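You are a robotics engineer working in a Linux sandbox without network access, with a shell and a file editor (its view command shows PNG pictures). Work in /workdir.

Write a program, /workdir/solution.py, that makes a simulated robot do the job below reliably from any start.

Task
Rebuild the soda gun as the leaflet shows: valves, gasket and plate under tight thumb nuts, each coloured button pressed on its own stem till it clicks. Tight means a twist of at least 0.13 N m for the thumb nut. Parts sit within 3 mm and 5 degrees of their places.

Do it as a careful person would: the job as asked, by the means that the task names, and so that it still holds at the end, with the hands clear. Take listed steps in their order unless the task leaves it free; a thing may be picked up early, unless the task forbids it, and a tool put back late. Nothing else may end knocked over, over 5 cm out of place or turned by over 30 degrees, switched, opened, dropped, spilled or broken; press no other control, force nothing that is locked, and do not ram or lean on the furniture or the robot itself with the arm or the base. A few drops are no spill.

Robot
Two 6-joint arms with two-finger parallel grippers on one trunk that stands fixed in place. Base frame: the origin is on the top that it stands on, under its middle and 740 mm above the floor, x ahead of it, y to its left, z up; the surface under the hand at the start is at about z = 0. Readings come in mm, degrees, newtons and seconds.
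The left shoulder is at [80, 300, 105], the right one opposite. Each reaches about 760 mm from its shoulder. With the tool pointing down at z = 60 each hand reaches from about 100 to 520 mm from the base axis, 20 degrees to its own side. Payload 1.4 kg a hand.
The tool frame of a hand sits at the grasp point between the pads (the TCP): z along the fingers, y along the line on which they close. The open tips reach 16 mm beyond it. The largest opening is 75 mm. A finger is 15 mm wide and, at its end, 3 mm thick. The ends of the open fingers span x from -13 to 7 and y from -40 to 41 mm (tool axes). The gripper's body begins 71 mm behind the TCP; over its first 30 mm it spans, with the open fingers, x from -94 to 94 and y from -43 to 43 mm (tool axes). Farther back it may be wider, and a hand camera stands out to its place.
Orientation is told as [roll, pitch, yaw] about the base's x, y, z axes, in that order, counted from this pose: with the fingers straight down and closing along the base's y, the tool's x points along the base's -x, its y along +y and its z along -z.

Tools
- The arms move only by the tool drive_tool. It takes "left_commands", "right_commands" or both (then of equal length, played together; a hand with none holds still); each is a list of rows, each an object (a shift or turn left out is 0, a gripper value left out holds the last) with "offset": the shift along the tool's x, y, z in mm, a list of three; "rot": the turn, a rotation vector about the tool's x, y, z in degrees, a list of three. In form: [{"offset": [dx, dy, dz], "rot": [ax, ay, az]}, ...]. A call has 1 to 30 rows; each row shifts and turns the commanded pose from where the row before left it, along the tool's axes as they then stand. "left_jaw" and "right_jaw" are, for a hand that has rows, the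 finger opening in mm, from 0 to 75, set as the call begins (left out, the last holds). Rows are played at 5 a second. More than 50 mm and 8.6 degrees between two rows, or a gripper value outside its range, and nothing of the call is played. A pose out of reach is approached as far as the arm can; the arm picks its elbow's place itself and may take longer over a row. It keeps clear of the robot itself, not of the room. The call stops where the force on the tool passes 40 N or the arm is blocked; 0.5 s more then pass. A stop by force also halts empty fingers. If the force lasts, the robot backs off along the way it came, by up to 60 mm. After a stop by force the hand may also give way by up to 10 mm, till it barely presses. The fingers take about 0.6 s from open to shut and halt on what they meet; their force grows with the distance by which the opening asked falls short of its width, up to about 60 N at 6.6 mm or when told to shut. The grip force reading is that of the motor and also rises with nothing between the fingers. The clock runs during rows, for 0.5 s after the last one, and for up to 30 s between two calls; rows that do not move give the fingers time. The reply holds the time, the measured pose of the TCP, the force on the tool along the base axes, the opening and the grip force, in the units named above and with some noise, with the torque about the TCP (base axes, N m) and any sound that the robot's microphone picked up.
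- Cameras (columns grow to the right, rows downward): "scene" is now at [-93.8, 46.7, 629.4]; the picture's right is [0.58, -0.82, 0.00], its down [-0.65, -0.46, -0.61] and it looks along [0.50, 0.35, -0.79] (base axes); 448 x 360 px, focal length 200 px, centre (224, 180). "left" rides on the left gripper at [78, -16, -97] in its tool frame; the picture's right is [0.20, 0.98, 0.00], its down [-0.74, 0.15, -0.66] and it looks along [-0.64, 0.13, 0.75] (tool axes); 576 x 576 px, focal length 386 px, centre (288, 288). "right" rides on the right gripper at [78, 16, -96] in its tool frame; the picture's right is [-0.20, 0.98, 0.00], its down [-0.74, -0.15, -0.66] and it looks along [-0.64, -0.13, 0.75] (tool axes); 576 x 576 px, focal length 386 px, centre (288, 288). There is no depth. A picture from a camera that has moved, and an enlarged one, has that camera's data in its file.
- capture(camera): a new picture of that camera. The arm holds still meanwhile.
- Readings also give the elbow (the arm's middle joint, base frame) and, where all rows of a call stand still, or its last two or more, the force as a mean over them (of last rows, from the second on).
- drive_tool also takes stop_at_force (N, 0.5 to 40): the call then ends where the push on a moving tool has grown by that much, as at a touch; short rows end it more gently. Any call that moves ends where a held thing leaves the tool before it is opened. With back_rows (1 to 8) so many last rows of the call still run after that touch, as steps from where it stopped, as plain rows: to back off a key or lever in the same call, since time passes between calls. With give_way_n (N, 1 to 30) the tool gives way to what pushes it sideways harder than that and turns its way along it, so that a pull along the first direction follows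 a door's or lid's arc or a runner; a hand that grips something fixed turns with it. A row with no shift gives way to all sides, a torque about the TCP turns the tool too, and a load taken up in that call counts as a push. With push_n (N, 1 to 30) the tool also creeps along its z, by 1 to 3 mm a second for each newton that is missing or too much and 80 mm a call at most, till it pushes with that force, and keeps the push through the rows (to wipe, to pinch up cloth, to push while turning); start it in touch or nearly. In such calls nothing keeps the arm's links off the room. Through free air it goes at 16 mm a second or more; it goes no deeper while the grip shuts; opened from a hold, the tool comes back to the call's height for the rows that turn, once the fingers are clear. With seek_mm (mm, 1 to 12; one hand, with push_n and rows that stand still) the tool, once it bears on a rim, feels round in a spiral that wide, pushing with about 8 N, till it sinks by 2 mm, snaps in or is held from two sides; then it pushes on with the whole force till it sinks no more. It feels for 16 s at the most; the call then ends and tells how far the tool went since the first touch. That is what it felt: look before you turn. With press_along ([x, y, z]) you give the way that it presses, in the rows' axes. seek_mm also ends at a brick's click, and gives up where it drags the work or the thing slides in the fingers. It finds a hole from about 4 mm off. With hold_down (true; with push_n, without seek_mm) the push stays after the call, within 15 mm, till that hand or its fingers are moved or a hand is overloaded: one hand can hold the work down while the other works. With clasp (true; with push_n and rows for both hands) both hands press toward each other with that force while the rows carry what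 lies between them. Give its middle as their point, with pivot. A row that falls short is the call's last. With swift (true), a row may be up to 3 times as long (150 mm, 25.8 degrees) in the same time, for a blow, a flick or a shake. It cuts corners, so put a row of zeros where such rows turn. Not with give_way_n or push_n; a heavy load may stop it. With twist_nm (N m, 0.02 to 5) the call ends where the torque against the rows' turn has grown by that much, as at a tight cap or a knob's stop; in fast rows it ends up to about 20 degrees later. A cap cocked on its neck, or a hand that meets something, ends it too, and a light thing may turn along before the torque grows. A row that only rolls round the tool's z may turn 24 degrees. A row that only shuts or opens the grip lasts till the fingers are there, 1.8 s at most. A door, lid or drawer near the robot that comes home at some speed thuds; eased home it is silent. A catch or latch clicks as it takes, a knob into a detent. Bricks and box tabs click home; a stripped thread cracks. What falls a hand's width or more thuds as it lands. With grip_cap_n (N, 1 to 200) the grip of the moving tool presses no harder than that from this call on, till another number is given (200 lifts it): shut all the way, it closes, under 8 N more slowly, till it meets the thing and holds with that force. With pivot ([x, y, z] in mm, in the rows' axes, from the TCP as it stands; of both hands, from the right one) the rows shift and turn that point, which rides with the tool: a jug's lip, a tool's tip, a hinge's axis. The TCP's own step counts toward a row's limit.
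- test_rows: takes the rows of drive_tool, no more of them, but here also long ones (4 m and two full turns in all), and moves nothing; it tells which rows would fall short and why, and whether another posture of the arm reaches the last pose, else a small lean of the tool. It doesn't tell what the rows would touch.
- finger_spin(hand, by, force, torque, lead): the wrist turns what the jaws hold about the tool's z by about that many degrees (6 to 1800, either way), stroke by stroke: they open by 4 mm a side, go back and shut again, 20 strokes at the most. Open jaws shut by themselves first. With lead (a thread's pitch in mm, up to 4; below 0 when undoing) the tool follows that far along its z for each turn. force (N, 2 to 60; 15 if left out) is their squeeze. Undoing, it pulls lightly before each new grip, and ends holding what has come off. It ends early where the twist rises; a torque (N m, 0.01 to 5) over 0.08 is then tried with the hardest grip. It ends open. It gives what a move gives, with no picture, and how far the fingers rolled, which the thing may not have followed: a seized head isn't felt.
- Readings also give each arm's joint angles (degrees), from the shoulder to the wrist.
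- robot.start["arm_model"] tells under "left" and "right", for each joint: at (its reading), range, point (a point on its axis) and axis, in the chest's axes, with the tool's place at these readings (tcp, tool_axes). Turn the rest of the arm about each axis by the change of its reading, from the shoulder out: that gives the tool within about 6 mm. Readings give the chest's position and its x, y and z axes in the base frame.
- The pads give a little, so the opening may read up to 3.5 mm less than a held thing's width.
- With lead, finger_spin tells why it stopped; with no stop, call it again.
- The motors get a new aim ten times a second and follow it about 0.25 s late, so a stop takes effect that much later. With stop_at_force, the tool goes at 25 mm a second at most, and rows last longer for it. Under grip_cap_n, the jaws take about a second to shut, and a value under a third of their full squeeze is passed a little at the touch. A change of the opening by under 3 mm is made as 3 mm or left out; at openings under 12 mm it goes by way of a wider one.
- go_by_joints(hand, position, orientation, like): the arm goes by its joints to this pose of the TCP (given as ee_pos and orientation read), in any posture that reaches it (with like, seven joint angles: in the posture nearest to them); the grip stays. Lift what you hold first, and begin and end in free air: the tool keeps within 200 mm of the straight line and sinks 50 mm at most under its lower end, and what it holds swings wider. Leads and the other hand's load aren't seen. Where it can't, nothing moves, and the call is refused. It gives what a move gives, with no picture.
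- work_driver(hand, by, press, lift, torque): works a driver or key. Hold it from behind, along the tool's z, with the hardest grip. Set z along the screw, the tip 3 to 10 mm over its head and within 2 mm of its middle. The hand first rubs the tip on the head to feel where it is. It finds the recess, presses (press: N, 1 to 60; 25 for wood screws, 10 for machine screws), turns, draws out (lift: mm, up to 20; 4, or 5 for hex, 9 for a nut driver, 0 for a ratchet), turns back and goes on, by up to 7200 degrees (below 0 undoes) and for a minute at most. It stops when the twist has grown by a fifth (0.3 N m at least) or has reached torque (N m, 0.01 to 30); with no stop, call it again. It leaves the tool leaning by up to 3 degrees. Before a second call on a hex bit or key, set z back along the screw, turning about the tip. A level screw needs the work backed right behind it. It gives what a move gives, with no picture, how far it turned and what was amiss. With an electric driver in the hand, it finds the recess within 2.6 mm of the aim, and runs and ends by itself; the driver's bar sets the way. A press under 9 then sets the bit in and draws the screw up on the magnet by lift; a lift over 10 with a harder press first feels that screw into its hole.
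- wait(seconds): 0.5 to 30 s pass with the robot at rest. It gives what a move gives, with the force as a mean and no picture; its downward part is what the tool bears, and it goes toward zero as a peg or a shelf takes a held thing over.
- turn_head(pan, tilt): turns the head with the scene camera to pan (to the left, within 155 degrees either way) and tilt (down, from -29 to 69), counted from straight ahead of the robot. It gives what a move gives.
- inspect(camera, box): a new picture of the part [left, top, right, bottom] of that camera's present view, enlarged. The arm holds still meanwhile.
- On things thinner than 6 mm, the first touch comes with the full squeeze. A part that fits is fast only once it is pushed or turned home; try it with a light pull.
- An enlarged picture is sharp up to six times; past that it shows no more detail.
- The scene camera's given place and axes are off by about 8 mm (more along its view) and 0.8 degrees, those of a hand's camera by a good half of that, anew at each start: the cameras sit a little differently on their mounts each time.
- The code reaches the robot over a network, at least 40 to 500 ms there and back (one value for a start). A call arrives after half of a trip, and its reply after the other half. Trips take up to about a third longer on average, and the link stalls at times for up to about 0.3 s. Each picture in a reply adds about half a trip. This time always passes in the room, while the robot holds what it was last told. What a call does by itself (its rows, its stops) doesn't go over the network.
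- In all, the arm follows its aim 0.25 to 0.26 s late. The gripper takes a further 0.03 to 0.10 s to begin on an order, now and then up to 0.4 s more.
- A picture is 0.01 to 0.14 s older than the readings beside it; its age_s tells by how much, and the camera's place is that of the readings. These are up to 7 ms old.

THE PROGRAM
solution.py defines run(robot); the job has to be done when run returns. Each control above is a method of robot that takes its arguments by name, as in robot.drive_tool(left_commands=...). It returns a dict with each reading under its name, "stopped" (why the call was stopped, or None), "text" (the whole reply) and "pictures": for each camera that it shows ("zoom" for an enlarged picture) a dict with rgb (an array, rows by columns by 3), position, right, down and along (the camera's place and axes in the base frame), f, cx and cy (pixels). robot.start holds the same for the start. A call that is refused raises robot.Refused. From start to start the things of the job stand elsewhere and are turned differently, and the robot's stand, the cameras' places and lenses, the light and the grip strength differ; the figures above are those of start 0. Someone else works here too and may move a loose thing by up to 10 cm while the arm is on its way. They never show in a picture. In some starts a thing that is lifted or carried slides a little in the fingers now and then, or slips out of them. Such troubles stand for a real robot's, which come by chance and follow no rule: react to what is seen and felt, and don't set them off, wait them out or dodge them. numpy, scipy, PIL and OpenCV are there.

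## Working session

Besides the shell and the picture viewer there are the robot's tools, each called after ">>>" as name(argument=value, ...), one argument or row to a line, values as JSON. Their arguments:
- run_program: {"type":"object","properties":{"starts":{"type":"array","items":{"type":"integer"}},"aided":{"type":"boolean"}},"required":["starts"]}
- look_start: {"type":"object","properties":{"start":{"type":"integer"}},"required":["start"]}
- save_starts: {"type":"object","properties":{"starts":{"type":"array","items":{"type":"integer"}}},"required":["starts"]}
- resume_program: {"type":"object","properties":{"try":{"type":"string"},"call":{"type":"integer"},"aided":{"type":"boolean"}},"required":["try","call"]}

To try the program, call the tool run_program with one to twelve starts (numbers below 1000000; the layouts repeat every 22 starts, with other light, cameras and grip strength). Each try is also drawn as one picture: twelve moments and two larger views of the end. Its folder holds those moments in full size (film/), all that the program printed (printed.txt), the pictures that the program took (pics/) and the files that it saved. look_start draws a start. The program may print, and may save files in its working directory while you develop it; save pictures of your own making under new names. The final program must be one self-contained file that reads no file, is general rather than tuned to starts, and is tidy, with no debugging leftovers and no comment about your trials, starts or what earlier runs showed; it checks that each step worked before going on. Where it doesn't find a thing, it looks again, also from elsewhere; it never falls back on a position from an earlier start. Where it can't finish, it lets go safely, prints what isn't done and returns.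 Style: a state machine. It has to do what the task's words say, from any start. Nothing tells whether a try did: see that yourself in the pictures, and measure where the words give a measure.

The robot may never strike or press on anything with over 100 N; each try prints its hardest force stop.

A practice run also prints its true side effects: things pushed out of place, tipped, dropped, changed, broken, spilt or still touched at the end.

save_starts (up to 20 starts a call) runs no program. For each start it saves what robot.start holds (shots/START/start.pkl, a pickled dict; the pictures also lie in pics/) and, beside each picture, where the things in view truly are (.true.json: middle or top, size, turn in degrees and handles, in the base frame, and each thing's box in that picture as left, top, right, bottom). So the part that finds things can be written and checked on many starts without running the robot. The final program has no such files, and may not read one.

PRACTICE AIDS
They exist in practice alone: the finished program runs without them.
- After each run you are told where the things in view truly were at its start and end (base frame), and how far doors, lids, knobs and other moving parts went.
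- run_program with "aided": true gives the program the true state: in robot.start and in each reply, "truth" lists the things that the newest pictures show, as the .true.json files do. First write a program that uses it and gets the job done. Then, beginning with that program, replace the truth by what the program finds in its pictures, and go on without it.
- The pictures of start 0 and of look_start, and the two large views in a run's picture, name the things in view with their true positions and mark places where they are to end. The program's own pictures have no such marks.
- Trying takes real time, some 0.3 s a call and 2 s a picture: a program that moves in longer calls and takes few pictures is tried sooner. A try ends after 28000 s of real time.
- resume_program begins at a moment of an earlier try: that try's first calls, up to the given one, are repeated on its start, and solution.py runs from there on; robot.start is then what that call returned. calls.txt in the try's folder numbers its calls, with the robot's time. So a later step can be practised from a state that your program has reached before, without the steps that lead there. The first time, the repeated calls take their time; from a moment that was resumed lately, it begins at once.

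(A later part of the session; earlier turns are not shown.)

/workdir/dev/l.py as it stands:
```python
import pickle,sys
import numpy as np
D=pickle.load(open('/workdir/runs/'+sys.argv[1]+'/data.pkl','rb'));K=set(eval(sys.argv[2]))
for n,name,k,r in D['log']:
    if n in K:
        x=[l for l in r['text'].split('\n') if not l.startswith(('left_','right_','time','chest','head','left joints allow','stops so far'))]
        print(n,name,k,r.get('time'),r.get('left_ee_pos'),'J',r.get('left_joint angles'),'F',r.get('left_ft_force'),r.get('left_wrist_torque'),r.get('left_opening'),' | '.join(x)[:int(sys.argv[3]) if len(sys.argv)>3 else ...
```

>>> run_program(
  starts=[67,68,72,73,80,102,63,109,131,74,120,94],
  aided=true,
)

```text
start 67: the program ran to its end; ended at 1473 s after 762 calls; force stops 0; side effects: none; picture: runs/040_start67/film.png
truly, at the start (base frame, mm): valve spool middle [480.0, 454.0, 19.0], turned 5.0 degrees; gun gasket middle [466.0, 322.0, 13.0], turned -85.0 degrees; button plate middle [472.0, 72.0, 14.0], turned -92.0 degrees; green button middle [443.0, 205.0, 7.0], turned -11.0 degrees; bar torch middle [398.0, -389.0, 54.0], turned -30.0 degrees; gasket rest middle [466.0, 322.0, 6.0], turned -85.0 degrees; snuffer lid middle [475.0, -245.0, 35.0], turned -90.0 degrees; serving slate middle [360.0, -225.0, 9.0], turned -90.0 degrees; brass chimney middle [255.0, -255.0, 14.0], turned -90.0 degrees; soda gun leaflet middle [624.0, 281.0, 133.0], turned -89.0 degrees; valve holder middle [370.0, 495.0, 9.0], turned -90.0 degrees; rim seal middle [255.0, -155.0, 6.0], turned -90.0 degrees; smoke top middle [475.0, -105.0, 18.0], turned -90.0 degrees; smoker leaflet middle [629.0, -225.0, 133.0], turned -90.0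 degrees; plate rest middle [472.0, 72.0, 6.0], turned -92.0 degrees; ice block middle [380.0, -45.0, 22.0], turned -78.0 degrees
truly, at the end (base frame, mm): valve spool middle [375.0, 322.0, 65.0], turned 172.0 degrees; valve spool middle [345.0, 322.0, 65.0], turned -11.0 degrees; gun gasket middle [360.0, 280.0, 67.0], turned -90.0 degrees; button plate middle [360.0, 280.0, 70.0], turned -90.0 degrees; thumb nut middle [360.0, 356.0, 82.0], turned -18.0 degrees; brown button middle [375.0, 322.0, 83.0], turned -106.0 degrees; green button middle [375.0, 294.0, 83.0], turned 3.0 degrees; red button middle [345.0, 322.0, 83.0], turned 101.0 degrees; blue button middle [345.0, 294.0, 83.0], turned -80.0 degrees; bar torch middle [398.0, -389.0, 54.0], turned -30.0 degrees; snuffer lid middle [475.0, -245.0, 35.0], turned -90.0 degrees; serving slate middle [360.0, -225.0, 9.0], turned -90.0 degrees; brass chimney middle [255.0, -255.0, 14.0], turned -90.0 degrees; rim seal middle [255.0, -155.0, 6.0], turned -90.0 degrees; smoke top middle [475.0, -105.0, 18.0], turned -90.0 degrees; smoker leaflet middle [629.0, -225.0, 133.0], turned -90.0 degrees
The soda gun is rebuilt.
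calls 762 real 2870 cpu 65

start 68: the program ran to its end; ended at 1450 s after 773 calls; force stops 0; side effects: none; picture: runs/040_start68/film.png
truly, at the start (base frame, mm): valve spool middle [425.0, 409.0, 19.0], turned 112.0 degrees; valve spool middle [502.0, 499.0, 19.0], turned 169.0 degrees; gun gasket middle [480.0, 310.0, 13.0], turned -89.0 degrees; button plate middle [477.0, 89.0, 14.0], turned -83.0 degrees; thumb nut middle [119.0, 55.0, 10.0], turned 78.0 degrees; bar torch middle [398.0, -389.0, 54.0], turned -30.0 degrees; snuffer lid middle [475.0, -245.0, 35.0], turned -90.0 degrees; serving slate middle [360.0, -225.0, 9.0], turned -90.0 degrees; gasket rest middle [480.0, 310.0, 6.0], turned -89.0 degrees; brass chimney middle [255.0, -255.0, 14.0], turned -90.0 degrees; valve holder middle [370.0, 495.0, 9.0], turned -90.0 degrees; soda gun leaflet middle [629.0, 280.0, 133.0], turned -90.0 degrees; rim seal middle [255.0, -155.0, 6.0], turned -90.0 degrees; smoke top middle [475.0, -105.0, 18.0], turned -90.0 degrees; smoker leaflet middle [629.0, -225.0, 133.0], turned -90.0 degrees; plate rest middle [477.0, 89.0, 6.0], turned -83.0 degrees
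truly, at the end (base frame, mm): valve spool middle [375.0, 322.0, 65.0], turned -138.0 degrees; valve spool middle [345.0, 322.0, 65.0], turned 101.0 degrees; gun gasket middle [360.0, 281.0, 67.0], turned 90.0 degrees; button plate middle [359.0, 279.0, 70.0], turned -90.0 degrees; thumb nut middle [360.0, 204.0, 82.0], turned 83.0 degrees; thumb nut middle [360.0, 356.0, 82.0], turned 34.0 degrees; brown button middle [375.0, 322.0, 83.0], turned 38.0 degrees; green button middle [375.0, 294.0, 83.0], turned 128.0 degrees; red button middle [345.0, 322.0, 83.0], turned -51.0 degrees; blue button middle [345.0, 294.0, 83.0], turned -27.0 degrees; bar torch middle [398.0, -389.0, 54.0], turned -30.0 degrees; snuffer lid middle [475.0, -245.0, 35.0], turned -90.0 degrees; serving slate middle [360.0, -225.0, 9.0], turned -90.0 degrees; brass chimney middle [255.0, -255.0, 14.0], turned -90.0 degrees; rim seal middle [255.0, -155.0, 6.0], turned -90.0 degrees; smoke top middle [475.0, -105.0, 18.0], turned -90.0 degrees
The soda gun is rebuilt.
calls 773 real 2848 cpu 57

start 72: the program ran to its end; ended at 1449 s after 802 calls; force stops 0; side effects: none; picture: runs/040_start72/film.png
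truly, at the start (base frame, mm): valve spool middle [373.0, 571.0, 19.0], turned -86.0 degrees; valve spool middle [354.0, 463.0, 24.0], turned -59.0 degrees; valve spool middle [286.0, 587.0, 19.0], turned 50.0 degrees; valve spool middle [572.0, 529.0, 19.0], turned 101.0 degrees; valve spool middle [443.0, 601.0, 19.0], turned 9.0 degrees; gun gasket middle [490.0, 286.0, 13.0], turned -90.0 degrees; button plate middle [487.0, 91.0, 14.0], turned -91.0 degrees; thumb nut middle [143.0, 306.0, 10.0], turned 28.0 degrees; bar torch middle [398.0, -389.0, 54.0], turned -30.0 degrees; snuffer lid middle [475.0, -245.0, 35.0], turned -90.0 degrees; serving slate middle [360.0, -225.0, 9.0], turned -90.0 degrees; brass chimney middle [255.0, -255.0, 14.0], turned -90.0 degrees; smoke top middle [475.0, -105.0, 18.0], turned -90.0 degrees; rim seal middle [255.0, -155.0, 6.0], turned -90.0 degrees; smoker leaflet middle [629.0, -225.0, 133.0], turned -90.0 degrees; valve holder middle [375.0, 483.0, 9.0], turned -91.0 degrees
truly, at the end (base frame, mm): valve spool middle [375.0, 322.0, 65.0], turned -128.0 degrees; gun gasket middle [359.0, 280.0, 67.0], turned -90.0 degrees; button plate middle [359.0, 280.0, 70.0], turned 90.0 degrees; thumb nut middle [360.0, 356.0, 82.0], turned -99.0 degrees; brown button middle [375.0, 322.0, 83.0], turned 175.0 degrees; green button middle [375.0, 294.0, 83.0], turned -87.0 degrees; red button middle [345.0, 322.0, 83.0], turned 62.0 degrees; blue button middle [345.0, 294.0, 83.0], turned -31.0 degrees; bar torch middle [398.0, -389.0, 54.0], turned -30.0 degrees; snuffer lid middle [475.0, -245.0, 35.0], turned -90.0 degrees; serving slate middle [360.0, -225.0, 9.0], turned -90.0 degrees; brass chimney middle [255.0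, -255.0, 14.0], turned -90.0 degrees; smoke top middle [475.0, -105.0, 18.0], turned -90.0 degrees; rim seal middle [255.0, -155.0, 6.0], turned -90.0 degrees; smoker leaflet middle [629.0, -225.0, 133.0], turned -90.0 degrees; valve holder middle [375.0, 483.0, 9.0], turned -91.0 degrees
Setback: the thumb nut has not gone in.
The soda gun is rebuilt.
calls 802 real 2946 cpu 66

start 73: the program ran to its end; ended at 1327 s after 806 calls; force stops 0; side effects: none; picture: runs/040_start73/film.png
truly, at the start (base frame, mm): valve spool middle [424.0, 360.0, 19.0], turned 76.0 degrees; valve spool middle [416.0, 188.0, 19.0], turned -101.0 degrees; valve spool middle [422.0, 237.0, 19.0], turned -103.0 degrees; gun gasket middle [478.0, 334.0, 13.0], turned -93.0 degrees; button plate middle [475.0, 130.0, 14.0], turned -90.0 degrees; thumb nut middle [130.0, 200.0, 10.0], turned 79.0 degrees; thumb nut middle [144.0, 94.0, 10.0], turned -91.0 degrees; bar torch middle [398.0, -389.0, 54.0], turned -30.0 degrees; snuffer lid middle [475.0, -245.0, 35.0], turned -90.0 degrees; gasket rest middle [478.0, 334.0, 6.0], turned -93.0 degrees; serving slate middle [360.0, -225.0, 9.0], turned -90.0 degrees; brass chimney middle [255.0, -255.0, 14.0], turned -90.0 degrees; plate rest middle [475.0, 130.0, 6.0], turned -90.0 degrees; valve holder middle [370.0, 495.0, 9.0], turned -90.0 degrees; soda gun leaflet middle [627.0, 342.0, 133.0], turned -91.0 degrees; rim seal middle [255.0, -155.0, 6.0], turned -90.0 degrees
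truly, at the end (base frame, mm): gun gasket middle [360.0, 279.0, 67.0], turned 90.0 degrees; button plate middle [361.0, 279.0, 70.0], turned -90.0 degrees; thumb nut middle [360.0, 356.0, 82.0], turned 80.0 degrees; thumb nut middle [360.0, 204.0, 82.0], turned -76.0 degrees; brown button middle [375.0, 322.0, 83.0], turned -83.0 degrees; green button middle [375.0, 294.0, 83.0], turned 49.0 degrees; red button middle [345.0, 322.0, 83.0], turned -162.0 degrees; blue button middle [345.0, 294.0, 83.0], turned -99.0 degrees; bar torch middle [398.0, -389.0, 54.0], turned -30.0 degrees; snuffer lid middle [475.0, -245.0, 35.0], turned -90.0 degrees; serving slate middle [360.0, -225.0, 9.0], turned -90.0 degrees; brass chimney middle [255.0, -255.0, 14.0], turned -90.0 degrees; rim seal middle [255.0, -155.0, 6.0], turned -90.0 degrees; smoke top middle [475.0, -105.0, 18.0], turned -90.0 degrees; smoker leaflet middle [629.0, -225.0, 133.0], turned -90.0 degrees; ice block middle [380.0, -45.0, 22.0], turned -78.0 degrees
The soda gun is rebuilt.
calls 806 real 2796 cpu 75

start 80: the program ran to its end; ended at 1490 s after 885 calls; force stops 0; side effects: none; picture: runs/040_start80/film.png
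truly, at the start (base frame, mm): valve spool middle [512.0, 526.0, 19.0], turned 25.0 degrees; valve spool middle [487.0, 483.0, 19.0], turned -42.0 degrees; valve spool middle [410.0, 312.0, 19.0], turned -102.0 degrees; gun gasket middle [470.0, 326.0, 13.0], turned -87.0 degrees; button plate middle [483.0, 82.0, 14.0], turned -92.0 degrees; thumb nut middle [135.0, 219.0, 10.0], turned -100.0 degrees; yellow button middle [471.0, 204.0, 7.0], turned -145.0 degrees; red button middle [490.0, 447.0, 7.0], turned -178.0 degrees; bar torch middle [398.0, -389.0, 54.0], turned -30.0 degrees; snuffer lid middle [475.0, -245.0, 35.0], turned -90.0 degrees; serving slate middle [360.0, -225.0, 9.0], turned -90.0 degrees; gasket rest middle [470.0, 326.0, 6.0], turned -87.0 degrees; brass chimney middle [255.0, -255.0, 14.0], turned -90.0 degrees; soda gun leaflet middle [629.0, 280.0, 133.0], turned -90.0 degrees; valve holder middle [370.0, 495.0, 9.0], turned -90.0 degrees; smoke top middle [475.0, -105.0, 18.0], turned -90.0 degrees
truly, at the end (base frame, mm): valve spool middle [375.0, 238.0, 65.0], turned 42.0 degrees; valve spool middle [375.0, 294.0, 65.0], turned -52.0 degrees; valve spool middle [375.0, 266.0, 65.0], turned -71.0 degrees; gun gasket middle [360.0, 280.0, 67.0], turned -90.0 degrees; button plate middle [360.0, 281.0, 70.0], turned 90.0 degrees; thumb nut middle [360.0, 204.0, 82.0], turned -11.0 degrees; thumb nut middle [360.0, 356.0, 82.0], turned -122.0 degrees; brown button middle [375.0, 322.0, 83.0], turned -87.0 degrees; green button middle [375.0, 294.0, 83.0], turned 117.0 degrees; yellow button middle [375.0, 266.0, 83.0], turned -93.0 degrees; white button middle [375.0, 238.0, 83.0], turned -66.0 degrees; red button middle [345.0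, 322.0, 83.0], turned -88.0 degrees; blue button middle [345.0, 294.0, 83.0], turned -4.0 degrees; bar torch middle [398.0, -389.0, 54.0], turned -30.0 degrees; snuffer lid middle [475.0, -245.0, 35.0], turned -90.0 degrees; serving slate middle [360.0, -225.0, 9.0], turned -90.0 degrees
Setback: there is no way to take the valve.
Setback: there is no way to take the valve.
Setback: there is no way to take the valve.
Setback: a part has slipped out of the hand.
Setback: the thumb nut is not where it was.
The soda gun is rebuilt.
calls 885 real 2999 cpu 186

start 102: the program ran to its end; ended at 1456 s after 768 calls; force stops 0; side effects: none; picture: runs/040_start102/film.png
truly, at the start (base frame, mm): valve spool middle [512.0, 526.0, 19.0], turned 25.0 degrees; valve spool middle [487.0, 483.0, 19.0], turned -42.0 degrees; valve spool middle [410.0, 312.0, 19.0], turned -102.0 degrees; gun gasket middle [470.0, 326.0, 13.0], turned -87.0 degrees; button plate middle [483.0, 82.0, 14.0], turned -92.0 degrees; thumb nut middle [135.0, 219.0, 10.0], turned -100.0 degrees; yellow button middle [471.0, 204.0, 7.0], turned -145.0 degrees; red button middle [490.0, 447.0, 7.0], turned -178.0 degrees; bar torch middle [398.0, -389.0, 54.0], turned -30.0 degrees; snuffer lid middle [475.0, -245.0, 35.0], turned -90.0 degrees; serving slate middle [360.0, -225.0, 9.0], turned -90.0 degrees; gasket rest middle [470.0, 326.0, 6.0], turned -87.0 degrees; brass chimney middle [255.0, -255.0, 14.0], turned -90.0 degrees; soda gun leaflet middle [629.0, 280.0, 133.0], turned -90.0 degrees; smoke top middle [475.0, -105.0, 18.0], turned -90.0 degrees; rim seal middle [255.0, -155.0, 6.0], turned -90.0 degrees
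truly, at the end (base frame, mm): valve spool middle [375.0, 266.0, 65.0], turned 47.0 degrees; valve spool middle [375.0, 294.0, 65.0], turned -53.0 degrees; valve spool middle [375.0, 238.0, 65.0], turned 151.0 degrees; gun gasket middle [359.0, 280.0, 67.0], turned -90.0 degrees; button plate middle [360.0, 280.0, 70.0], turned 90.0 degrees; thumb nut middle [360.0, 356.0, 82.0], turned 45.0 degrees; thumb nut middle [360.0, 204.0, 82.0], turned -176.0 degrees; brown button middle [375.0, 322.0, 83.0], turned -89.0 degrees; green button middle [375.0, 294.0, 83.0], turned 117.0 degrees; yellow button middle [375.0, 266.0, 83.0], turned -93.0 degrees; white button middle [375.0, 238.0, 83.0], turned -66.0 degrees; red button middle [345.0, 322.0, 83.0], turned -88.0 degrees; blue button middle [345.0, 294.0, 83.0], turned -3.0 degrees; bar torch middle [398.0, -389.0, 54.0], turned -30.0 degrees; snuffer lid middle [475.0, -245.0, 35.0], turned -90.0 degrees; serving slate middle [360.0, -225.0, 9.0], turned -90.0 degrees
Setback: a part has slipped out of the hand.
The soda gun is rebuilt.
calls 768 real 2881 cpu 72

start 63: the program ran to its end; ended at 641 s after 395 calls; force stops 0; side effects: none; picture: runs/040_start63/film.png
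truly, at the start (base frame, mm): valve spool middle [159.0, 561.0, 19.0], turned 85.0 degrees; valve spool middle [203.0, 563.0, 19.0], turned -118.0 degrees; valve spool middle [291.0, 605.0, 19.0], turned 148.0 degrees; valve spool middle [288.0, 575.0, 19.0], turned 54.0 degrees; valve spool middle [340.0, 564.0, 19.0], turned -90.0 degrees; gun gasket middle [432.0, 342.0, 13.0], turned -90.0 degrees; button plate middle [428.0, 88.0, 14.0], turned -88.0 degrees; snuffer lid middle [425.0, -245.0, 35.0], turned -90.0 degrees; bar torch middle [348.0, -389.0, 54.0], turned -30.0 degrees; serving slate middle [310.0, -225.0, 9.0], turned -90.0 degrees; smoker leaflet middle [579.0, -225.0, 133.0], turned -90.0 degrees; valve holder middle [320.0, 495.0, 9.0], turned -90.0 degrees; smoke top middle [425.0, -105.0, 18.0], turned -90.0 degrees; brass chimney middle [205.0, -255.0, 14.0], turned -90.0 degrees; rim seal middle [205.0, -155.0, 6.0], turned -90.0 degrees; ice block middle [330.0, -45.0, 22.0], turned -78.0 degrees
truly, at the end (base frame, mm): gun gasket middle [310.0, 280.0, 67.0], turned 90.0 degrees; button plate middle [393.0, 224.0, 15.0], turned -107.0 degrees; snuffer lid middle [425.0, -245.0, 35.0], turned -90.0 degrees; bar torch middle [348.0, -389.0, 54.0], turned -30.0 degrees; serving slate middle [310.0, -225.0, 9.0], turned -90.0 degrees; smoker leaflet middle [579.0, -225.0, 133.0], turned -90.0 degrees; smoke top middle [425.0, -105.0, 18.0], turned -90.0 degrees; brass chimney middle [205.0, -255.0, 14.0], turned -90.0 degrees; gasket rest middle [432.0, 342.0, 6.0], turned -90.0 degrees; valve holder middle [320.0, 495.0, 9.0], turned -90.0 degrees; rim seal middle [205.0, -155.0, 6.0], turned -90.0 degrees; ice block middle [330.0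, -45.0, 22.0], turned -78.0 degrees; ice dish middle [330.0, -45.0, 5.0], turned -90.0 degrees; plate rest middle [430.0, 87.0, 6.0], turned -89.0 degrees; rocks glass middle [220.0, -45.0, 42.0], turned -90.0 degrees; soda gun leaflet middle [579.0, 269.0, 133.0], turned -89.0 degrees
Setback: a part has slipped out of the hand.
Setback: there is no way to take the plate.
Setback: there is no way to take the plate.
Setback: there is no way to take the plate.
Setback: there is no way to take the plate.
Setback: there is no way to take the plate.
Setback: there is no way to take the plate.
Setback: there is no way to take the plate.
Setback: there is no way to take the plate.
Setback: there is no way to take the plate.
Setback: there is no way to take the plate.
Setback: there is no way to take the plate.
Setback: there is no way to take the plate.
Setback: there is no way to take the plate.
Not done: plate, thumb nut, thumb nut, white button, yellow button, green button, brown button, purple button, orange button, blue button, red button.
calls 395 real 1259 cpu 54

start 109: the program ran to its end; ended at 1292 s after 747 calls; force stops 0; side effects: none; picture: runs/040_start109/film.png
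truly, at the start (base frame, mm): valve spool middle [509.0, 611.0, 19.0], turned 89.0 degrees; valve spool middle [234.0, 482.0, 19.0], turned -15.0 degrees; gun gasket middle [475.0, 340.0, 13.0], turned -90.0 degrees; button plate middle [467.0, 114.0, 14.0], turned -93.0 degrees; bar torch middle [398.0, -389.0, 54.0], turned -30.0 degrees; snuffer lid middle [475.0, -245.0, 35.0], turned -90.0 degrees; serving slate middle [360.0, -225.0, 9.0], turned -90.0 degrees; brass chimney middle [255.0, -255.0, 14.0], turned -90.0 degrees; smoke top middle [475.0, -105.0, 18.0], turned -90.0 degrees; rim seal middle [255.0, -155.0, 6.0], turned -90.0 degrees; smoker leaflet middle [629.0, -225.0, 133.0], turned -90.0 degrees; valve holder middle [370.0, 495.0, 9.0], turned -90.0 degrees; ice block middle [380.0, -45.0, 22.0], turned -78.0 degrees; ice dish middle [380.0, -45.0, 5.0], turned -90.0 degrees; rocks glass middle [270.0, -45.0, 42.0], turned -90.0 degrees
truly, at the end (base frame, mm): gun gasket middle [360.0, 280.0, 67.0], turned 90.0 degrees; button plate middle [360.0, 280.0, 70.0], turned -90.0 degrees; thumb nut middle [360.0, 356.0, 82.0], turned 126.0 degrees; thumb nut middle [360.0, 204.0, 82.0], turned 106.0 degrees; brown button middle [375.0, 322.0, 83.0], turned -145.0 degrees; green button middle [375.0, 294.0, 83.0], turned -3.0 degrees; red button middle [345.0, 322.0, 83.0], turned 115.0 degrees; blue button middle [345.0, 294.0, 83.0], turned -27.0 degrees; bar torch middle [398.0, -389.0, 54.0], turned -30.0 degrees; snuffer lid middle [475.0, -245.0, 35.0], turned -90.0 degrees; serving slate middle [360.0, -225.0, 9.0], turned -90.0 degrees; brass chimney middle [255.0, -255.0, 14.0], turned -90.0 degrees; smoke top middle [475.0, -105.0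, 18.0], turned -90.0 degrees; rim seal middle [255.0, -155.0, 6.0], turned -90.0 degrees; smoker leaflet middle [629.0, -225.0, 133.0], turned -90.0 degrees; valve holder middle [370.0, 495.0, 9.0], turned -90.0 degrees
Setback: a place is out of reach.
Setback: a place is out of reach.
The soda gun is rebuilt.
calls 747 real 2662 cpu 62

start 131: the program ran to its end; ended at 1348 s after 787 calls; force stops 0; side effects: none; picture: runs/040_start131/film.png
truly, at the start (base frame, mm): valve spool middle [509.0, 611.0, 19.0], turned 89.0 degrees; valve spool middle [234.0, 482.0, 19.0], turned -15.0 degrees; gun gasket middle [475.0, 340.0, 13.0], turned -90.0 degrees; button plate middle [467.0, 114.0, 14.0], turned -93.0 degrees; thumb nut middle [237.0, 222.0, 10.0], turned 93.0 degrees; thumb nut middle [221.0, 135.0, 10.0], turned 115.0 degrees; bar torch middle [398.0, -389.0, 54.0], turned -30.0 degrees; snuffer lid middle [475.0, -245.0, 35.0], turned -90.0 degrees; serving slate middle [360.0, -225.0, 9.0], turned -90.0 degrees; brass chimney middle [255.0, -255.0, 14.0], turned -90.0 degrees; rim seal middle [255.0, -155.0, 6.0], turned -90.0 degrees; smoke top middle [475.0, -105.0, 18.0], turned -90.0 degrees; smoker leaflet middle [629.0, -225.0, 133.0], turned -90.0 degrees; valve holder middle [370.0, 495.0, 9.0], turned -90.0 degrees; ice block middle [380.0, -45.0, 22.0], turned -78.0 degrees; ice dish middle [380.0, -45.0, 5.0], turned -90.0 degrees
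truly, at the end (base frame, mm): gun gasket middle [361.0, 280.0, 67.0], turned 90.0 degrees; button plate middle [360.0, 280.0, 70.0], turned -90.0 degrees; thumb nut middle [360.0, 356.0, 82.0], turned 107.0 degrees; thumb nut middle [360.0, 204.0, 82.0], turned 109.0 degrees; brown button middle [375.0, 322.0, 83.0], turned -145.0 degrees; green button middle [375.0, 294.0, 83.0], turned -3.0 degrees; red button middle [345.0, 322.0, 83.0], turned 115.0 degrees; blue button middle [345.0, 294.0, 83.0], turned -121.0 degrees; bar torch middle [398.0, -389.0, 54.0], turned -30.0 degrees; snuffer lid middle [475.0, -245.0, 35.0], turned -90.0 degrees; serving slate middle [360.0, -225.0, 9.0], turned -90.0 degrees; brass chimney middle [255.0, -255.0, 14.0], turned -90.0 degrees; rim seal middle [255.0, -155.0, 6.0], turned -90.0 degrees; smoke top middle [475.0, -105.0, 18.0], turned -90.0 degrees; smoker leaflet middle [629.0, -225.0, 133.0], turned -90.0 degrees; valve holder middle [370.0, 495.0, 9.0], turned -90.0 degrees
The soda gun is rebuilt.
calls 787 real 2914 cpu 57

start 74: the program ran to its end; ended at 1294 s after 775 calls; force stops 0; side effects: none; picture: runs/040_start74/film.png
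truly, at the start (base frame, mm): valve spool middle [401.0, 430.0, 19.0], turned -107.0 degrees; valve spool middle [410.0, 270.0, 19.0], turned 130.0 degrees; gun gasket middle [475.0, 340.0, 13.0], turned -90.0 degrees; button plate middle [477.0, 102.0, 14.0], turned -86.0 degrees; thumb nut middle [324.0, 142.0, 10.0], turned 152.0 degrees; thumb nut middle [118.0, 185.0, 10.0], turned -172.0 degrees; green button middle [480.0, 531.0, 7.0], turned 63.0 degrees; bar torch middle [398.0, -389.0, 54.0], turned -30.0 degrees; snuffer lid middle [475.0, -245.0, 35.0], turned -90.0 degrees; serving slate middle [360.0, -225.0, 9.0], turned -90.0 degrees; gasket rest middle [475.0, 340.0, 6.0], turned -90.0 degrees; brass chimney middle [255.0, -255.0, 14.0], turned -90.0 degrees; soda gun leaflet middle [627.0, 280.0, 133.0], turned -91.0 degrees; valve holder middle [370.0, 495.0, 9.0], turned -90.0 degrees; rim seal middle [255.0, -155.0, 6.0], turned -90.0 degrees; smoke top middle [475.0, -105.0, 18.0], turned -90.0 degrees
truly, at the end (base frame, mm): gun gasket middle [360.0, 281.0, 67.0], turned 90.0 degrees; button plate middle [360.0, 280.0, 70.0], turned -90.0 degrees; thumb nut middle [360.0, 356.0, 82.0], turned -83.0 degrees; thumb nut middle [360.0, 204.0, 82.0], turned 167.0 degrees; brown button middle [375.0, 322.0, 83.0], turned -32.0 degrees; green button middle [375.0, 294.0, 83.0], turned 138.0 degrees; red button middle [345.0, 322.0, 83.0], turned -17.0 degrees; blue button middle [345.0, 294.0, 83.0], turned -152.0 degrees; bar torch middle [398.0, -389.0, 54.0], turned -30.0 degrees; snuffer lid middle [475.0, -245.0, 35.0], turned -90.0 degrees; serving slate middle [360.0, -225.0, 9.0], turned -90.0 degrees; brass chimney middle [255.0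, -255.0, 14.0], turned -90.0 degrees; rim seal middle [255.0, -155.0, 6.0], turned -90.0 degrees; smoke top middle [475.0, -105.0, 18.0], turned -90.0 degrees; smoker leaflet middle [629.0, -225.0, 133.0], turned -90.0 degrees; valve holder middle [370.0, 495.0, 9.0], turned -90.0 degrees
The soda gun is rebuilt.
calls 775 real 2657 cpu 56

start 120: the program ran to its end; ended at 1839 s after 891 calls; force stops 0; side effects: none; picture: runs/040_start120/film.png
truly, at the start (base frame, mm): valve spool middle [409.0, 394.0, 19.0], turned 139.0 degrees; valve spool middle [415.0, 254.0, 19.0], turned -117.0 degrees; valve spool middle [519.0, 494.0, 19.0], turned 147.0 degrees; gun gasket middle [475.0, 340.0, 13.0], turned -90.0 degrees; button plate middle [464.0, 132.0, 14.0], turned -94.0 degrees; thumb nut middle [292.0, 371.0, 10.0], turned -93.0 degrees; white button middle [404.0, 431.0, 7.0], turned -121.0 degrees; bar torch middle [398.0, -389.0, 54.0], turned -30.0 degrees; snuffer lid middle [475.0, -245.0, 35.0], turned -90.0 degrees; serving slate middle [360.0, -225.0, 9.0], turned -90.0 degrees; gasket rest middle [475.0, 340.0, 6.0], turned -90.0 degrees; brass chimney middle [255.0, -255.0, 14.0], turned -90.0 degrees; plate rest middle [464.0, 132.0, 6.0], turned -94.0 degrees; valve holder middle [370.0, 495.0, 9.0], turned -90.0 degrees; soda gun leaflet middle [621.0, 240.0, 133.0], turned -91.0 degrees; rim seal middle [255.0, -155.0, 6.0], turned -90.0 degrees
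truly, at the end (base frame, mm): valve spool middle [375.0, 322.0, 65.0], turned 33.0 degrees; gun gasket middle [359.0, 281.0, 67.0], turned 90.0 degrees; button plate middle [359.0, 281.0, 70.0], turned -90.0 degrees; thumb nut middle [360.0, 204.0, 82.0], turned 11.0 degrees; thumb nut middle [360.0, 356.0, 82.0], turned 106.0 degrees; brown button middle [375.0, 322.0, 83.0], turned -154.0 degrees; green button middle [375.0, 294.0, 83.0], turned 69.0 degrees; red button middle [345.0, 322.0, 83.0], turned 42.0 degrees; blue button middle [345.0, 294.0, 83.0], turned -66.0 degrees; bar torch middle [398.0, -389.0, 54.0], turned -30.0 degrees; snuffer lid middle [475.0, -245.0, 35.0], turned -90.0 degrees; serving slate middle [360.0, -225.0, 9.0], turned -90.0 degrees; brass chimney middle [255.0, -255.0, 14.0], turned -90.0 degrees; rim seal middle [255.0, -155.0, 6.0], turned -90.0 degrees; smoke top middle [475.0, -105.0, 18.0], turned -90.0 degrees; smoker leaflet middle [629.0, -225.0, 133.0], turned -90.0 degrees
Setback: the valve has not gone in.
Setback: the valve has not gone in.
Setback: the valve has slid in the fingers.
Setback: the thumb nut has not gone in.
The soda gun is rebuilt.
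calls 891 real 3779 cpu 267

start 94: the program ran to its end; ended at 1513 s after 782 calls; force stops 0; side effects: none; picture: runs/040_start94/film.png
truly, at the start (base frame, mm): valve spool middle [373.0, 571.0, 19.0], turned -86.0 degrees; valve spool middle [354.0, 463.0, 24.0], turned -59.0 degrees; valve spool middle [286.0, 587.0, 19.0], turned 50.0 degrees; valve spool middle [572.0, 529.0, 19.0], turned 101.0 degrees; valve spool middle [443.0, 601.0, 19.0], turned 9.0 degrees; gun gasket middle [490.0, 286.0, 13.0], turned -90.0 degrees; button plate middle [487.0, 91.0, 14.0], turned -91.0 degrees; thumb nut middle [143.0, 306.0, 10.0], turned 28.0 degrees; bar torch middle [398.0, -389.0, 54.0], turned -30.0 degrees; snuffer lid middle [475.0, -245.0, 35.0], turned -90.0 degrees; serving slate middle [360.0, -225.0, 9.0], turned -90.0 degrees; brass chimney middle [255.0, -255.0, 14.0], turned -90.0 degrees; smoke top middle [475.0, -105.0, 18.0], turned -90.0 degrees; rim seal middle [255.0, -155.0, 6.0], turned -90.0 degrees; smoker leaflet middle [629.0, -225.0, 133.0], turned -90.0 degrees; valve holder middle [375.0, 483.0, 9.0], turned -91.0 degrees
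truly, at the end (base frame, mm): gun gasket middle [360.0, 280.0, 67.0], turned -90.0 degrees; button plate middle [360.0, 280.0, 70.0], turned 90.0 degrees; thumb nut middle [360.0, 204.0, 82.0], turned -167.0 degrees; thumb nut middle [360.0, 356.0, 82.0], turned -90.0 degrees; brown button middle [375.0, 322.0, 83.0], turned 176.0 degrees; green button middle [375.0, 294.0, 83.0], turned -86.0 degrees; red button middle [345.0, 322.0, 83.0], turned 63.0 degrees; blue button middle [345.0, 294.0, 83.0], turned -30.0 degrees; bar torch middle [398.0, -389.0, 54.0], turned -30.0 degrees; snuffer lid middle [475.0, -245.0, 35.0], turned -90.0 degrees; serving slate middle [360.0, -225.0, 9.0], turned -90.0 degrees; brass chimney middle [255.0, -255.0, 14.0], turned -90.0 degrees; smoke top middle [475.0, -105.0, 18.0], turned -90.0 degrees; rim seal middle [255.0, -155.0, 6.0], turned -90.0 degrees; smoker leaflet middle [629.0, -225.0, 133.0], turned -90.0 degrees; valve holder middle [375.0, 483.0, 9.0], turned -91.0 degrees
The soda gun is rebuilt.
calls 782 real 3053 cpu 67
```

```bash
cd /workdir; for s in 63 80 102 109; do echo == $s; grep -n -B1 -A2 '\*\*' runs/040_start$s/trace.txt | cut -c1-520 | head -24; done
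```

```text
== 63
11-  CHOOSE:274 APPROACH:274 [grasp y84 p0 r0 a0 o69] AIM:276 [confirm@278 1.39 [433. 343.  13.] [ 1.   0.5 -0.3] t0] TAKE:278 CARRY:286 GAUGE:289 [gauge@290 1.35 [ 0.1 -0.1  0.1] lean 0.0->0.0] INSERT:290 [rim@290 1.35 [ 0.8 -0.4 -0.2]] [down [1.2 0.2 1.9] od 13 F[3.0, -1.3, 12.4]] CHECK:297 [seated@298 0.99 [0.3 0.  0.2] t0.1]
12:  CHOOSE:298 APPROACH:298 [grasp y-58 p0 r0 a0 o69] AIM:300 [confirm@302 1.40 [426.  87.  14.] [-0.2 -0.2 -0.2] t0] TAKE:302 CARRY:310 [!312 stopped in row 12 (left hand): the held thing left the tool; the commanded pose is now the measured one] ** a part has slipped out of the hand
13-  RECOVER:312
14-  CHOOSE:312 SEARCH:312 [ident@315 [309. 281.  70.] 1.08->0.83 -] [ident@318 [392. 224.  15.] 1.00->1.41 plate t19 1.41]
15:  CHOOSE:318 APPROACH:318 [grasp NONE] AIM:320 [confirm@322 1.40 [392. 225.  15.] [ 0.2  0.4 -0.1] t19] ** there is no way to take the plate
16-  RECOVER:322
17:  CHOOSE:322 APPROACH:322 [grasp NONE] AIM:324 [confirm@326 1.40 [392. 224.  14.] [-0.1 -0.3 -0.3] t19] ** there is no way to take the plate
18-  RECOVER:326
19:  CHOOSE:327 APPROACH:327 [grasp NONE] AIM:329 [confirm@331 1.39 [392. 225.  14.] [ 0.2  0.2 -0.1] t19] ** there is no way to take the plate
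20-  RECOVER:331
21-  CHOOSE:332 APPROACH:332
22-  CHOOSE:332 SEARCH:332 [ident@335 [392. 224.  14.] 1.00->1.40 plate t19 1.40]
23:  CHOOSE:335 APPROACH:335 [grasp NONE] AIM:337 [confirm@339 1.39 [393. 225.  15.] [0.9 0.7 0. ] t19] ** there is no way to take the plate
24-  RECOVER:339
25:  CHOOSE:340 APPROACH:340 [grasp NONE] AIM:342 [confirm@344 1.40 [392. 224.  15.] [-0.3 -0.6  0.1] t19] ** there is no way to take the plate
26-  RECOVER:344
27:  CHOOSE:345 APPROACH:345 [grasp NONE] AIM:347 [confirm@349 1.39 [393. 225.  15.] [ 0.3  0.4 -0.2] t19] ** there is no way to take the plate
28-  RECOVER:349
29-  CHOOSE:350 APPROACH:350
30-  CHOOSE:350 SEARCH:350 [ident@353 [392. 225.  14.] 1.00->1.41 plate t19 1.41]
31:  CHOOSE:353 APPROACH:353 [grasp NONE] AIM:355 [confirm@357 1.39 [393. 225.  15.] [1.1 0.2 0.2] t19] ** there is no way to take the plate
32-  RECOVER:357
33:  CHOOSE:358 APPROACH:358 [grasp NONE] AIM:360 [confirm@362 1.39 [392. 225.  15.] [-0.3  0.2 -0.1] t19] ** there is no way to take the plate
34-  RECOVER:362
== 80
8-  CHOOSE:204 APPROACH:204 [grasp y0 p0 r0 a0 o19] AIM:206 [confirm@208 1.29 [167. 473.  18.] [ 0.5  1.7 -0. ] t0] TAKE:208 CARRY:213 GAUGE:215 [gauge@216 0.82 [-0.1 -0.3 -0.7] lean -0.5->-0.3] INSERT:216 [rim@217 1.12 [-0.  -0.2 -0. ]] [down [ 1.3 -0.5 -0.7] od 11 F[3.0, 0.3, 6.1]] CHECK:226 [seated@227 1.31 [ 0.8 -0.4 -0. ] t0.4]
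9:  CHOOSE:227 APPROACH:227 [grasp NONE] AIM:252 [confirm@254 1.27 [107. 351.  19.] [0.  0.3 0. ] t0] ** there is no way to take the valve
10-  RECOVER:254
11-  CHOOSE:254 APPROACH:254 [grasp y15 p-24 r0 a0 o19] AIM:256 [confirm@258 1.28 [510. 529.  19.] [0.8 1.3 0. ] t0] TAKE:258 CARRY:266 GAUGE:268 [gauge@269 1.23 [-0.2 -0.2 -1.6] lean 24.1->24.7] INSERT:269 [rim@270 1.13 [ 0.5 -0.3  0.1]] [down [ 1.9 -0.8 -0.8] od 10 F[-0.8, 0.7, 7.3]] CHECK:278 [seated@279 1.32 [ 0.9 -0.8 -0.1] t0.1]
12:  CHOOSE:279 APPROACH:279 [grasp NONE] AIM:306 [confirm@308 1.28 [107. 351.  19.] [-0.3  0.1  0. ] t0] ** there is no way to take the valve
13-  RECOVER:308
14:  CHOOSE:308 APPROACH:308 [grasp NONE] AIM:330 [confirm@332 1.30 [106. 352.  19.] [-0.2  0.3  0. ] t0] ** there is no way to take the valve
15-  RECOVER:332
16-  CHOOSE:332 APPROACH:332
--
19-  CHOOSE:373 APPROACH:373 [grasp y-89 p0 r0 a0 o69] AIM:375 [confirm@377 1.38 [470. 326.  13.] [ 0.2  0.1 -0.1] t0] TAKE:377 CARRY:383 GAUGE:385 [gauge@386 1.29 [ 0.1 -0.4  0.2] lean 0.1->0.1] INSERT:386 [rim@386 1.29 [-0.   0.1 -0.2]] [settle@387 [-0.4  0.3 -1.2] in 8] [down [0.2 1.  2. ] od 14 F[2.5, -0.9, 10.4]] CHECK:400 [seated@401 1.01 [-0.5  0.4  0.1] t0.1]
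20:  CHOOSE:401 APPROACH:401 [grasp y116 p8 r0 a0 o69] AIM:404 [confirm@406 1.38 [488.  81.  14.] [ 0.3 -1.   0.1] t0] TAKE:406 CARRY:414 [!417 stopped in row 6 (left hand): the held thing left the tool; the commanded pose is now the measured one] ** a part has slipped out of the hand
21-  RECOVER:417
22-  CHOOSE:417 SEARCH:417 [ident@429 [361. 249.  87.] 1.00->1.41 plate t5 1.41]
23-  CHOOSE:429 APPROACH:429 [grasp y-46 p-8 r0 a0 o69] AIM:431 [confirm@433 1.39 [360. 248.  87.] [-0.6 -0.7 -0.1] t5] TAKE:433 CARRY:438 GAUGE:440 [gauge@441 1.20 [ 0.2 -0.3  0.2] lean 8.0->7.9] INSERT:441 [rim@441 1.20 [-0.   0.1 -0.2]] [down [1.3 0.3 2.2] od 13 F[0.8, 0.4, 6.6]] CHECK:453 [seated@454 0.99 [-0.1  1.   0.1] t0.1]
24:  CHOOSE:454 APPROACH:454 [grasp y-15 p0 r0 a0 o32] AIM:457 [ident@459 [211. 244.  10.] 0.98->0.64 -] [ident@460 [212. 244.  10.] 1.00->0.43 -] [ident@461 [212. 244.  10.] 0.97->0.40 -] [confirm@462 0.03 NONE at [241.4 195.1  10. ]] ** the thumb nut is not where it was
25-  RECOVER:462
26-  CHOOSE:462 APPROACH:462 [grasp y45 p0 r0 a0 o32] AIM:465 [confirm@467 0.99 [137. 213.  10.] [ 0.6 -1.4  0.1] t0] TAKE:467 CARRY:472 GAUGE:474 [gauge@475 0.99 [ 0.  -0.3 -0.1] lean 0.1->0.4] INSERT:475 [rim@476 0.84 [ 0.7 -0.1  0. ]] [down [ 0.7 -0.  -0.4] od 10 F[2.2, -0.1, 6.7]] CHECK:485 [seated@486 0.92 [-0.5 -0.3  0.4] t0.1] REGRIP:486 TIGHTEN:489 [!554 stopped in row 24 (left hand): the torque grew by the amount asked; the commanded pose is now the measured one] CHECK:564 [seated@565 0.81 [-0.1  0.  -4.7]
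== 102
11-  CHOOSE:284 APPROACH:284 [grasp y-89 p0 r0 a0 o69] AIM:286 [confirm@288 1.40 [470. 326.  13.] [ 0.1 -0.1 -0.1] t0] TAKE:288 CARRY:295 GAUGE:297 [gauge@298 1.34 [ 0.  -0.2  0.2] lean 0.2->0.0] INSERT:298 [rim@298 1.34 [ 0.4  0.1 -0.1]] [down [0.2 0.3 2.4] od 13 F[2.6, -0.2, 9.4]] CHECK:307 [seated@308 0.98 [-0.5  0.3 -0.1] t0.0]
12:  CHOOSE:308 APPROACH:308 [grasp y116 p8 r0 a0 o69] AIM:311 [confirm@313 1.39 [488.  82.  14.] [ 0.1 -0.7  0.4] t0] TAKE:313 [!322 stopped in row 6 (left hand): the held thing left the tool; the commanded pose is now the measured one] ** a part has slipped out of the hand
13-  RECOVER:322
14-  CHOOSE:325 SEARCH:325 [ident@328 [485.  84.  14.] 1.00->1.42 plate t1 1.42]
== 109
13-  CHOOSE:325 APPROACH:325 [grasp y-30 p0 r0 a0 o32] AIM:328 [confirm@330 0.98 [238. 220.  10.] [ 0.4 -0.1  0.1] t0] TAKE:330 CARRY:335 GAUGE:337 [gauge@338 0.90 [-0.3 -0.2 -0. ] lean 0.0->0.1] INSERT:338 [rim@339 0.43 [0. 0. 0.]] [settle@340 [ 1.8 -2.   0.3] in 8] [down [ 0.6  0.5 -0.6] od 10 F[1.9, -0.4, 6.9]] CHECK:353 [seated@354 0.86 [-0.4 -0.1  0.2] t0.4] REGRIP:354 TIGHTEN:357 [!421 stopped in row 24 (left hand): the torque grew by the amount asked; the commanded pose is now the measured one] CHECK:429 [se
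14:  CHOOSE:430 APPROACH:430 [grasp y0 p0 r0 a0 o32] AIM:432 [confirm@434 0.98 [222. 132.  10.] [ 0.5 -0.8  0. ] t0] TAKE:434 CARRY:438 GAUGE:440 [gauge@441 0.90 [ 0.2 -0.3  0.3] lean -0.2->0.1] INSERT:441 [rim@442 0.68 [ 0.8 -0.3  0.1]] [down [ 0.8 -0.3 -0.5] od 10 F[4.7, -0.6, 7.0]] CHECK:450 [seated@451 0.88 [ 0.1 -0.2  0.1] t0.3] REGRIP:451 TIGHTEN:453 [!516 stopped in row 25 (left hand): the torque grew by the amount asked; the commanded pose is now the measured one] ** a place is out of reach
15:  RECOVER:524 ** a place is out of reach
16-  RECOVER:526
17-  CHOOSE:526 CHECK:526 [seated@527 0.80 [ 0.3 -0.2 -5.3] t0.4] REGRIP:527 TIGHTEN:534 [!536 stopped in row 3 (left hand): the torque grew by the amount asked; the commanded pose is now the measured one] CHECK:542 [seated@543 0.88 [ 0.1 -0.3 -5.3] t0.2]
```

```bash
cd /workdir; grep -l "slipped" runs/0[2-4]*/printed.txt; grep -h -o "CHOOSE:[0-9]* APPROACH:[0-9]* \[grasp[^]]*\].*left the tool" runs/03*/trace.txt | cut -c1-300; python3 dev/l.py 040_start63 "list(range(307,314))" 200 | cut -c1-420; python3 dev/l.py 040_start102 "list(range(319,325))" 200 | cut -c1-420; python3 dev/l.py 040_start80 "list(range(412,419))" 200 | cut -c1-420; python3 dev/l.py 040_start109 "list(range(514,527))" 200 | cut -c1-330
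```

```text
runs/030_start11/printed.txt
runs/030_start19/printed.txt
runs/032_start31/printed.txt
runs/033_start83/printed.txt
runs/040_start102/printed.txt
runs/040_start63/printed.txt
runs/040_start80/printed.txt
CHOOSE:302 APPROACH:302 [grasp y-66 p0 r0 a0 o69] AIM:304 [confirm@306 1.40 [459.  89.  14.] [-0.4 -0.6 -0.1] t0] TAKE:306 [!314 stopped in row 7 (left hand): the held thing left the tool
CHOOSE:296 APPROACH:296 [grasp y-57 p0 r0 a0 o69] AIM:298 [confirm@300 1.41 [421.  88.  14.] [1.  1.3 0.1] t1] TAKE:300 [!309 stopped in row 7 (left hand): the held thing left the tool
CHOOSE:381 APPROACH:381 [grasp y0 p0 r0 a0 o32] AIM:383 [confirm@385 1.03 [270. 133.  10.] [ 1.  -0.8  0. ] t0] TAKE:385 CARRY:392 [!394 stopped in row 5 (left hand): the held thing left the tool
CHOOSE:302 APPROACH:302 [grasp y13 p0 r12 a19 o19] AIM:304 [confirm@306 0.84 [373. 231.   5.] [ 0.9 -0.1  0. ] t90] TAKE:306 [!315 stopped in row 2 (left hand): the held thing left the tool
CHOOSE:393 APPROACH:393 [grasp y85 p0 r0 a0 o69] AIM:395 [confirm@397 1.41 [418. 330.  14.] [ 1.2 -0.3  0.3] t0] TAKE:397 [!403 stopped in row 7 (left hand): the held thing left the tool
307 drive_tool {'left_commands': 4} 497.6 [430.3, 84.0, 32.9] J [35.5, 42.2, 0.0, 67.8, 68.7, 91.4, -52.9] F [0.3, -0.7, 0.2] [0.02, 0.02, 0.01] 68.6 
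308 drive_tool {'left_commands': 2} 498.8 [429.0, 84.2, 29.7] J [35.6, 42.6, 0.0, 68.1, 68.6, 91.4, -52.9] F [-2.0, 0.7, -0.2] [0.02, 0.0, 0.03] 68.6 
309 drive_tool {'left_commands': 9, 'left_jaw': 0, 'grip_cap_n': 45} 501.7 [428.9, 83.9, 29.5] J [35.6, 42.9, 0.0, 67.5, 69.1, 91.5, -52.9] F [-1.6, 1.1, -0.8] [-0.06, 0.0, 0.0] 56.3 
310 drive_tool {'left_commands': 7} 503.9 [428.6, 84.7, 68.3] J [35.6, 42.9, 0.0, 58.7, 78.5, 91.4, -52.9] F [-5.7, 5.1, -2.8] [-0.01, -0.02, -0.04] 56.3 
311 test_rows {'left_commands': 18} None None J None F None None None every row is in reach
312 drive_tool {'left_commands': 16} 507.6 [348.1, 242.0, 138.9] J [20.6, 6.3, 0.0, 95.1, 77.5, 92.0, -69.7] F [2.5, -0.6, 1.5] [0.0, -0.02, -0.04] 21.8 stopped in row 12 (left hand): the held thing left the tool; the commanded pose is now the measured one
313 drive_tool {'left_commands': 16, 'left_jaw': 4} 511.6 [346.5, 242.1, 138.0] J [12.4, 13.8, 0.0, 86.0, 79.8, 91.8, 0.4] F [-0.6, 0.5, 0.5] [0.03, -0.02, -0.01] 3.1 
319 drive_tool {'left_commands': 2} 532.6 [483.9, 88.6, 26.9] J [17.0, 46.3, 0.0, 65.1, 69.9, 77.1, 104.9] F [2.5, -1.4, 0.6] [-0.03, 0.0, -0.04] 68.6 
320 drive_tool {'left_commands': 2} 533.8 [484.1, 89.6, 26.9] J [16.8, 46.4, 0.0, 65.1, 70.0, 77.1, 104.8] F [1.8, -0.2, 0.1] [0.01, -0.03, 0.02] 68.6 
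321 drive_tool {'left_commands': 9, 'left_jaw': 0, 'grip_cap_n': 45} 536.9 [483.7, 91.0, 27.3] J [16.8, 46.4, 0.0, 64.8, 70.4, 77.4, 104.7] F [1.5, -0.3, 0.6] [-0.04, -0.01, -0.01] 56.6 
322 drive_tool {'left_commands': 7} 539.8 [484.6, 90.5, 66.4] J [16.8, 46.2, 0.0, 56.3, 79.3, 77.4, 104.9] F [-5.1, 0.7, -0.8] [0.03, -0.01, 0.02] 0.8 stopped in row 6 (left hand): the held thing left the tool; the commanded pose is now the measured one
323 drive_tool {'left_commands': 3} 541.1 [483.8, 89.7, 71.8] J [16.9, 46.3, 0.0, 54.9, 80.7, 77.4, 105.0] F [-0.8, 0.0, -0.5] [-0.04, -0.02, -0.01] 0.8 
324 drive_tool {'left_commands': 3, 'left_jaw': 65} 542.9 [484.6, 89.7, 74.3] J [16.9, 46.4, 0.0, 54.1, 81.3, 77.4, 104.9] F [-0.7, 0.4, 0.3] [-0.01, 0.01, 0.04] 64.7 
412 drive_tool {'left_commands': 2} 604.4 [483.6, 88.2, 29.5] J [17.0, 46.2, 0.0, 64.7, 70.3, 77.2, 105.0] F [1.0, -0.7, 0.6] [0.0, 0.02, -0.05] 68.6 
413 drive_tool {'left_commands': 9, 'left_jaw': 0, 'grip_cap_n': 45} 607.4 [483.9, 88.3, 29.5] J [17.0, 46.2, 0.0, 64.7, 70.4, 77.2, 105.0] F [0.0, -0.3, -0.8] [0.03, 0.01, 0.01] 56.3 
414 drive_tool {'left_commands': 7} 609.4 [483.5, 88.8, 65.9] J [17.0, 46.7, 0.0, 55.5, 80.1, 77.2, 105.0] F [-0.2, -0.1, -2.2] [0.0, 0.03, 0.03] 56.3 
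415 test_rows {'left_commands': 30} None None J None F None None None every row is in reach
416 drive_tool {'left_commands': 30} 616.3 [366.2, 234.3, 123.8] J [14.6, 21.6, 0.0, 79.7, 82.8, 87.9, -27.0] F [2.6, -1.3, -0.1] [-0.04, 0.02, 0.07] 56.3 
417 drive_tool {'left_commands': 12} 619.0 [361.5, 262.4, 123.8] J [14.2, 16.9, 0.0, 86.2, 82.0, 90.7, -54.0] F [-0.7, -0.5, -0.9] [0.01, -0.03, -0.01] 0.0 stopped in row 6 (left hand): the held thing left the tool; the commanded pose is now the measured one
418 drive_tool {'left_commands': 13, 'left_jaw': 4} 622.3 [362.6, 260.9, 138.1] J [5.4, 20.5, 0.0, 78.1, 85.0, 85.5, -3.4] F [-0.5, -0.2, 0.5] [0.0, 0.01, -0.06] 3.8 
514 drive_tool {'left_commands': 2} 959.2 [358.9, 201.9, 98.3] J [9.4, 9.4, 0.0, 100.8, 68.0, 88.2, 76.3] F [0.8, -0.9, 0.6] [0.01, -0.04, -0.01] 30.0 
515 drive_tool {'left_commands': 7, 'left_jaw': 0, 'grip_cap_n': 200} 961.4 [359.8, 202.1, 98.3] J [9.2, 9.4, 0.0, 100.8, 67.8, 87.9, 76.2] F [0.1, -1.4, -0.2] [0.15, 0.18, -0.05] 19.4 
516 drive_tool {'left_commands': 26, 'twist_nm': 0.25} 968.9 [359.0, 201.2, 95.0] J [24.3, 11.1, 0.0, 98.7, 68.3, 87.3, -68.1] F [-0.7, 1.5, -0.3] [-0.04, 0.11, -0.08] 19.4 stopped in row 25 (left hand): the torque grew by the amount asked; the commanded pose is now the measured one
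517 drive_tool {'left_commands': 4} 970.3 [359.0, 200.7, 95.1] J [24.5, 10.8, 0.0, 99.1, 68.1, 87.3, -69.5] F [0.7, -0.7, 0.6] [-0.04, 0.06, 0.18] 19.4 
518 drive_tool {'left_commands': 4} 971.6 [359.1, 200.7, 95.2] J [24.6, 10.2, 0.0, 99.7, 68.0, 87.3, -72.8] F [0.8, 0.0, -0.2] [-0.08, -0.15, 0.22] 19.4 
519 drive_tool {'left_commands': 4} 973.0 [359.1, 200.6, 95.1] J [24.7, 9.7, 0.0, 100.4, 67.9, 87.2, -76.5] F [2.0, -0.7, 1.8] [0.06, 0.05, 0.26] 19.4 
520 drive_tool {'left_commands': 4} 974.5 [359.2, 200.6, 95.1] J [24.7, 9.1, 0.0, 101.0, 67.9, 87.0, -80.2] F [0.9, -1.5, 1.6] [0.03, -0.11, 0.27] 19.4 
521 drive_tool {'left_commands': 4} 975.8 [358.9, 199.8, 95.7] J [24.8, 8.3, 0.0, 101.9, 67.7, 86.8, -84.6] F [1.0, -1.4, 0.8] [-0.08, -0.01, 0.25] 19.4 
522 drive_tool {'left_commands': 4} 977.2 [358.8, 199.4, 95.7] J [24.8, 8.0, 0.0, 102.2, 68.1, 86.6, -88.7] F [1.2, 0.2, 1.4] [-0.08, -0.08, 0.24] 19.0 
523 drive_tool {'left_commands': 4} 978.6 [358.8, 199.6, 95.6] J [24.9, 7.5, 0.0, 102.9, 68.1, 86.9, -92.8] F [0.6, -0.7, 0.1] [-0.15, -0.16, 0.23] 19.0 
524 drive_tool {'left_commands': 3, 'left_jaw': 30} 980.0 [358.8, 199.4, 94.8] J [24.9, 7.3, 0.0, 103.2, 67.9, 86.8, -93.9] F [0.5, -0.7, 0.1] [-0.03, -0.01, 0.08] 30.0 
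525 drive_tool {'left_commands': 3} 981.2 [359.0, 199.6, 95.3] J [24.9, 7.2, 0.0, 103.2, 68.0, 86.8, -94.4] F [1.0, 0.2, -0.5] [-0.04, 0.0, 0.04] 30.0 
526 drive_tool {'left_commands': 3, 'left_jaw': 28} 982.4 [358.6, 200.3, 95.4] J [25.0, 7.2, 0.0, 103.2, 68.2, 87.3, -94.4] F [-0.2, 0.3, -0.4] [-0.03, -0.03, 0.01] 27.0 
```

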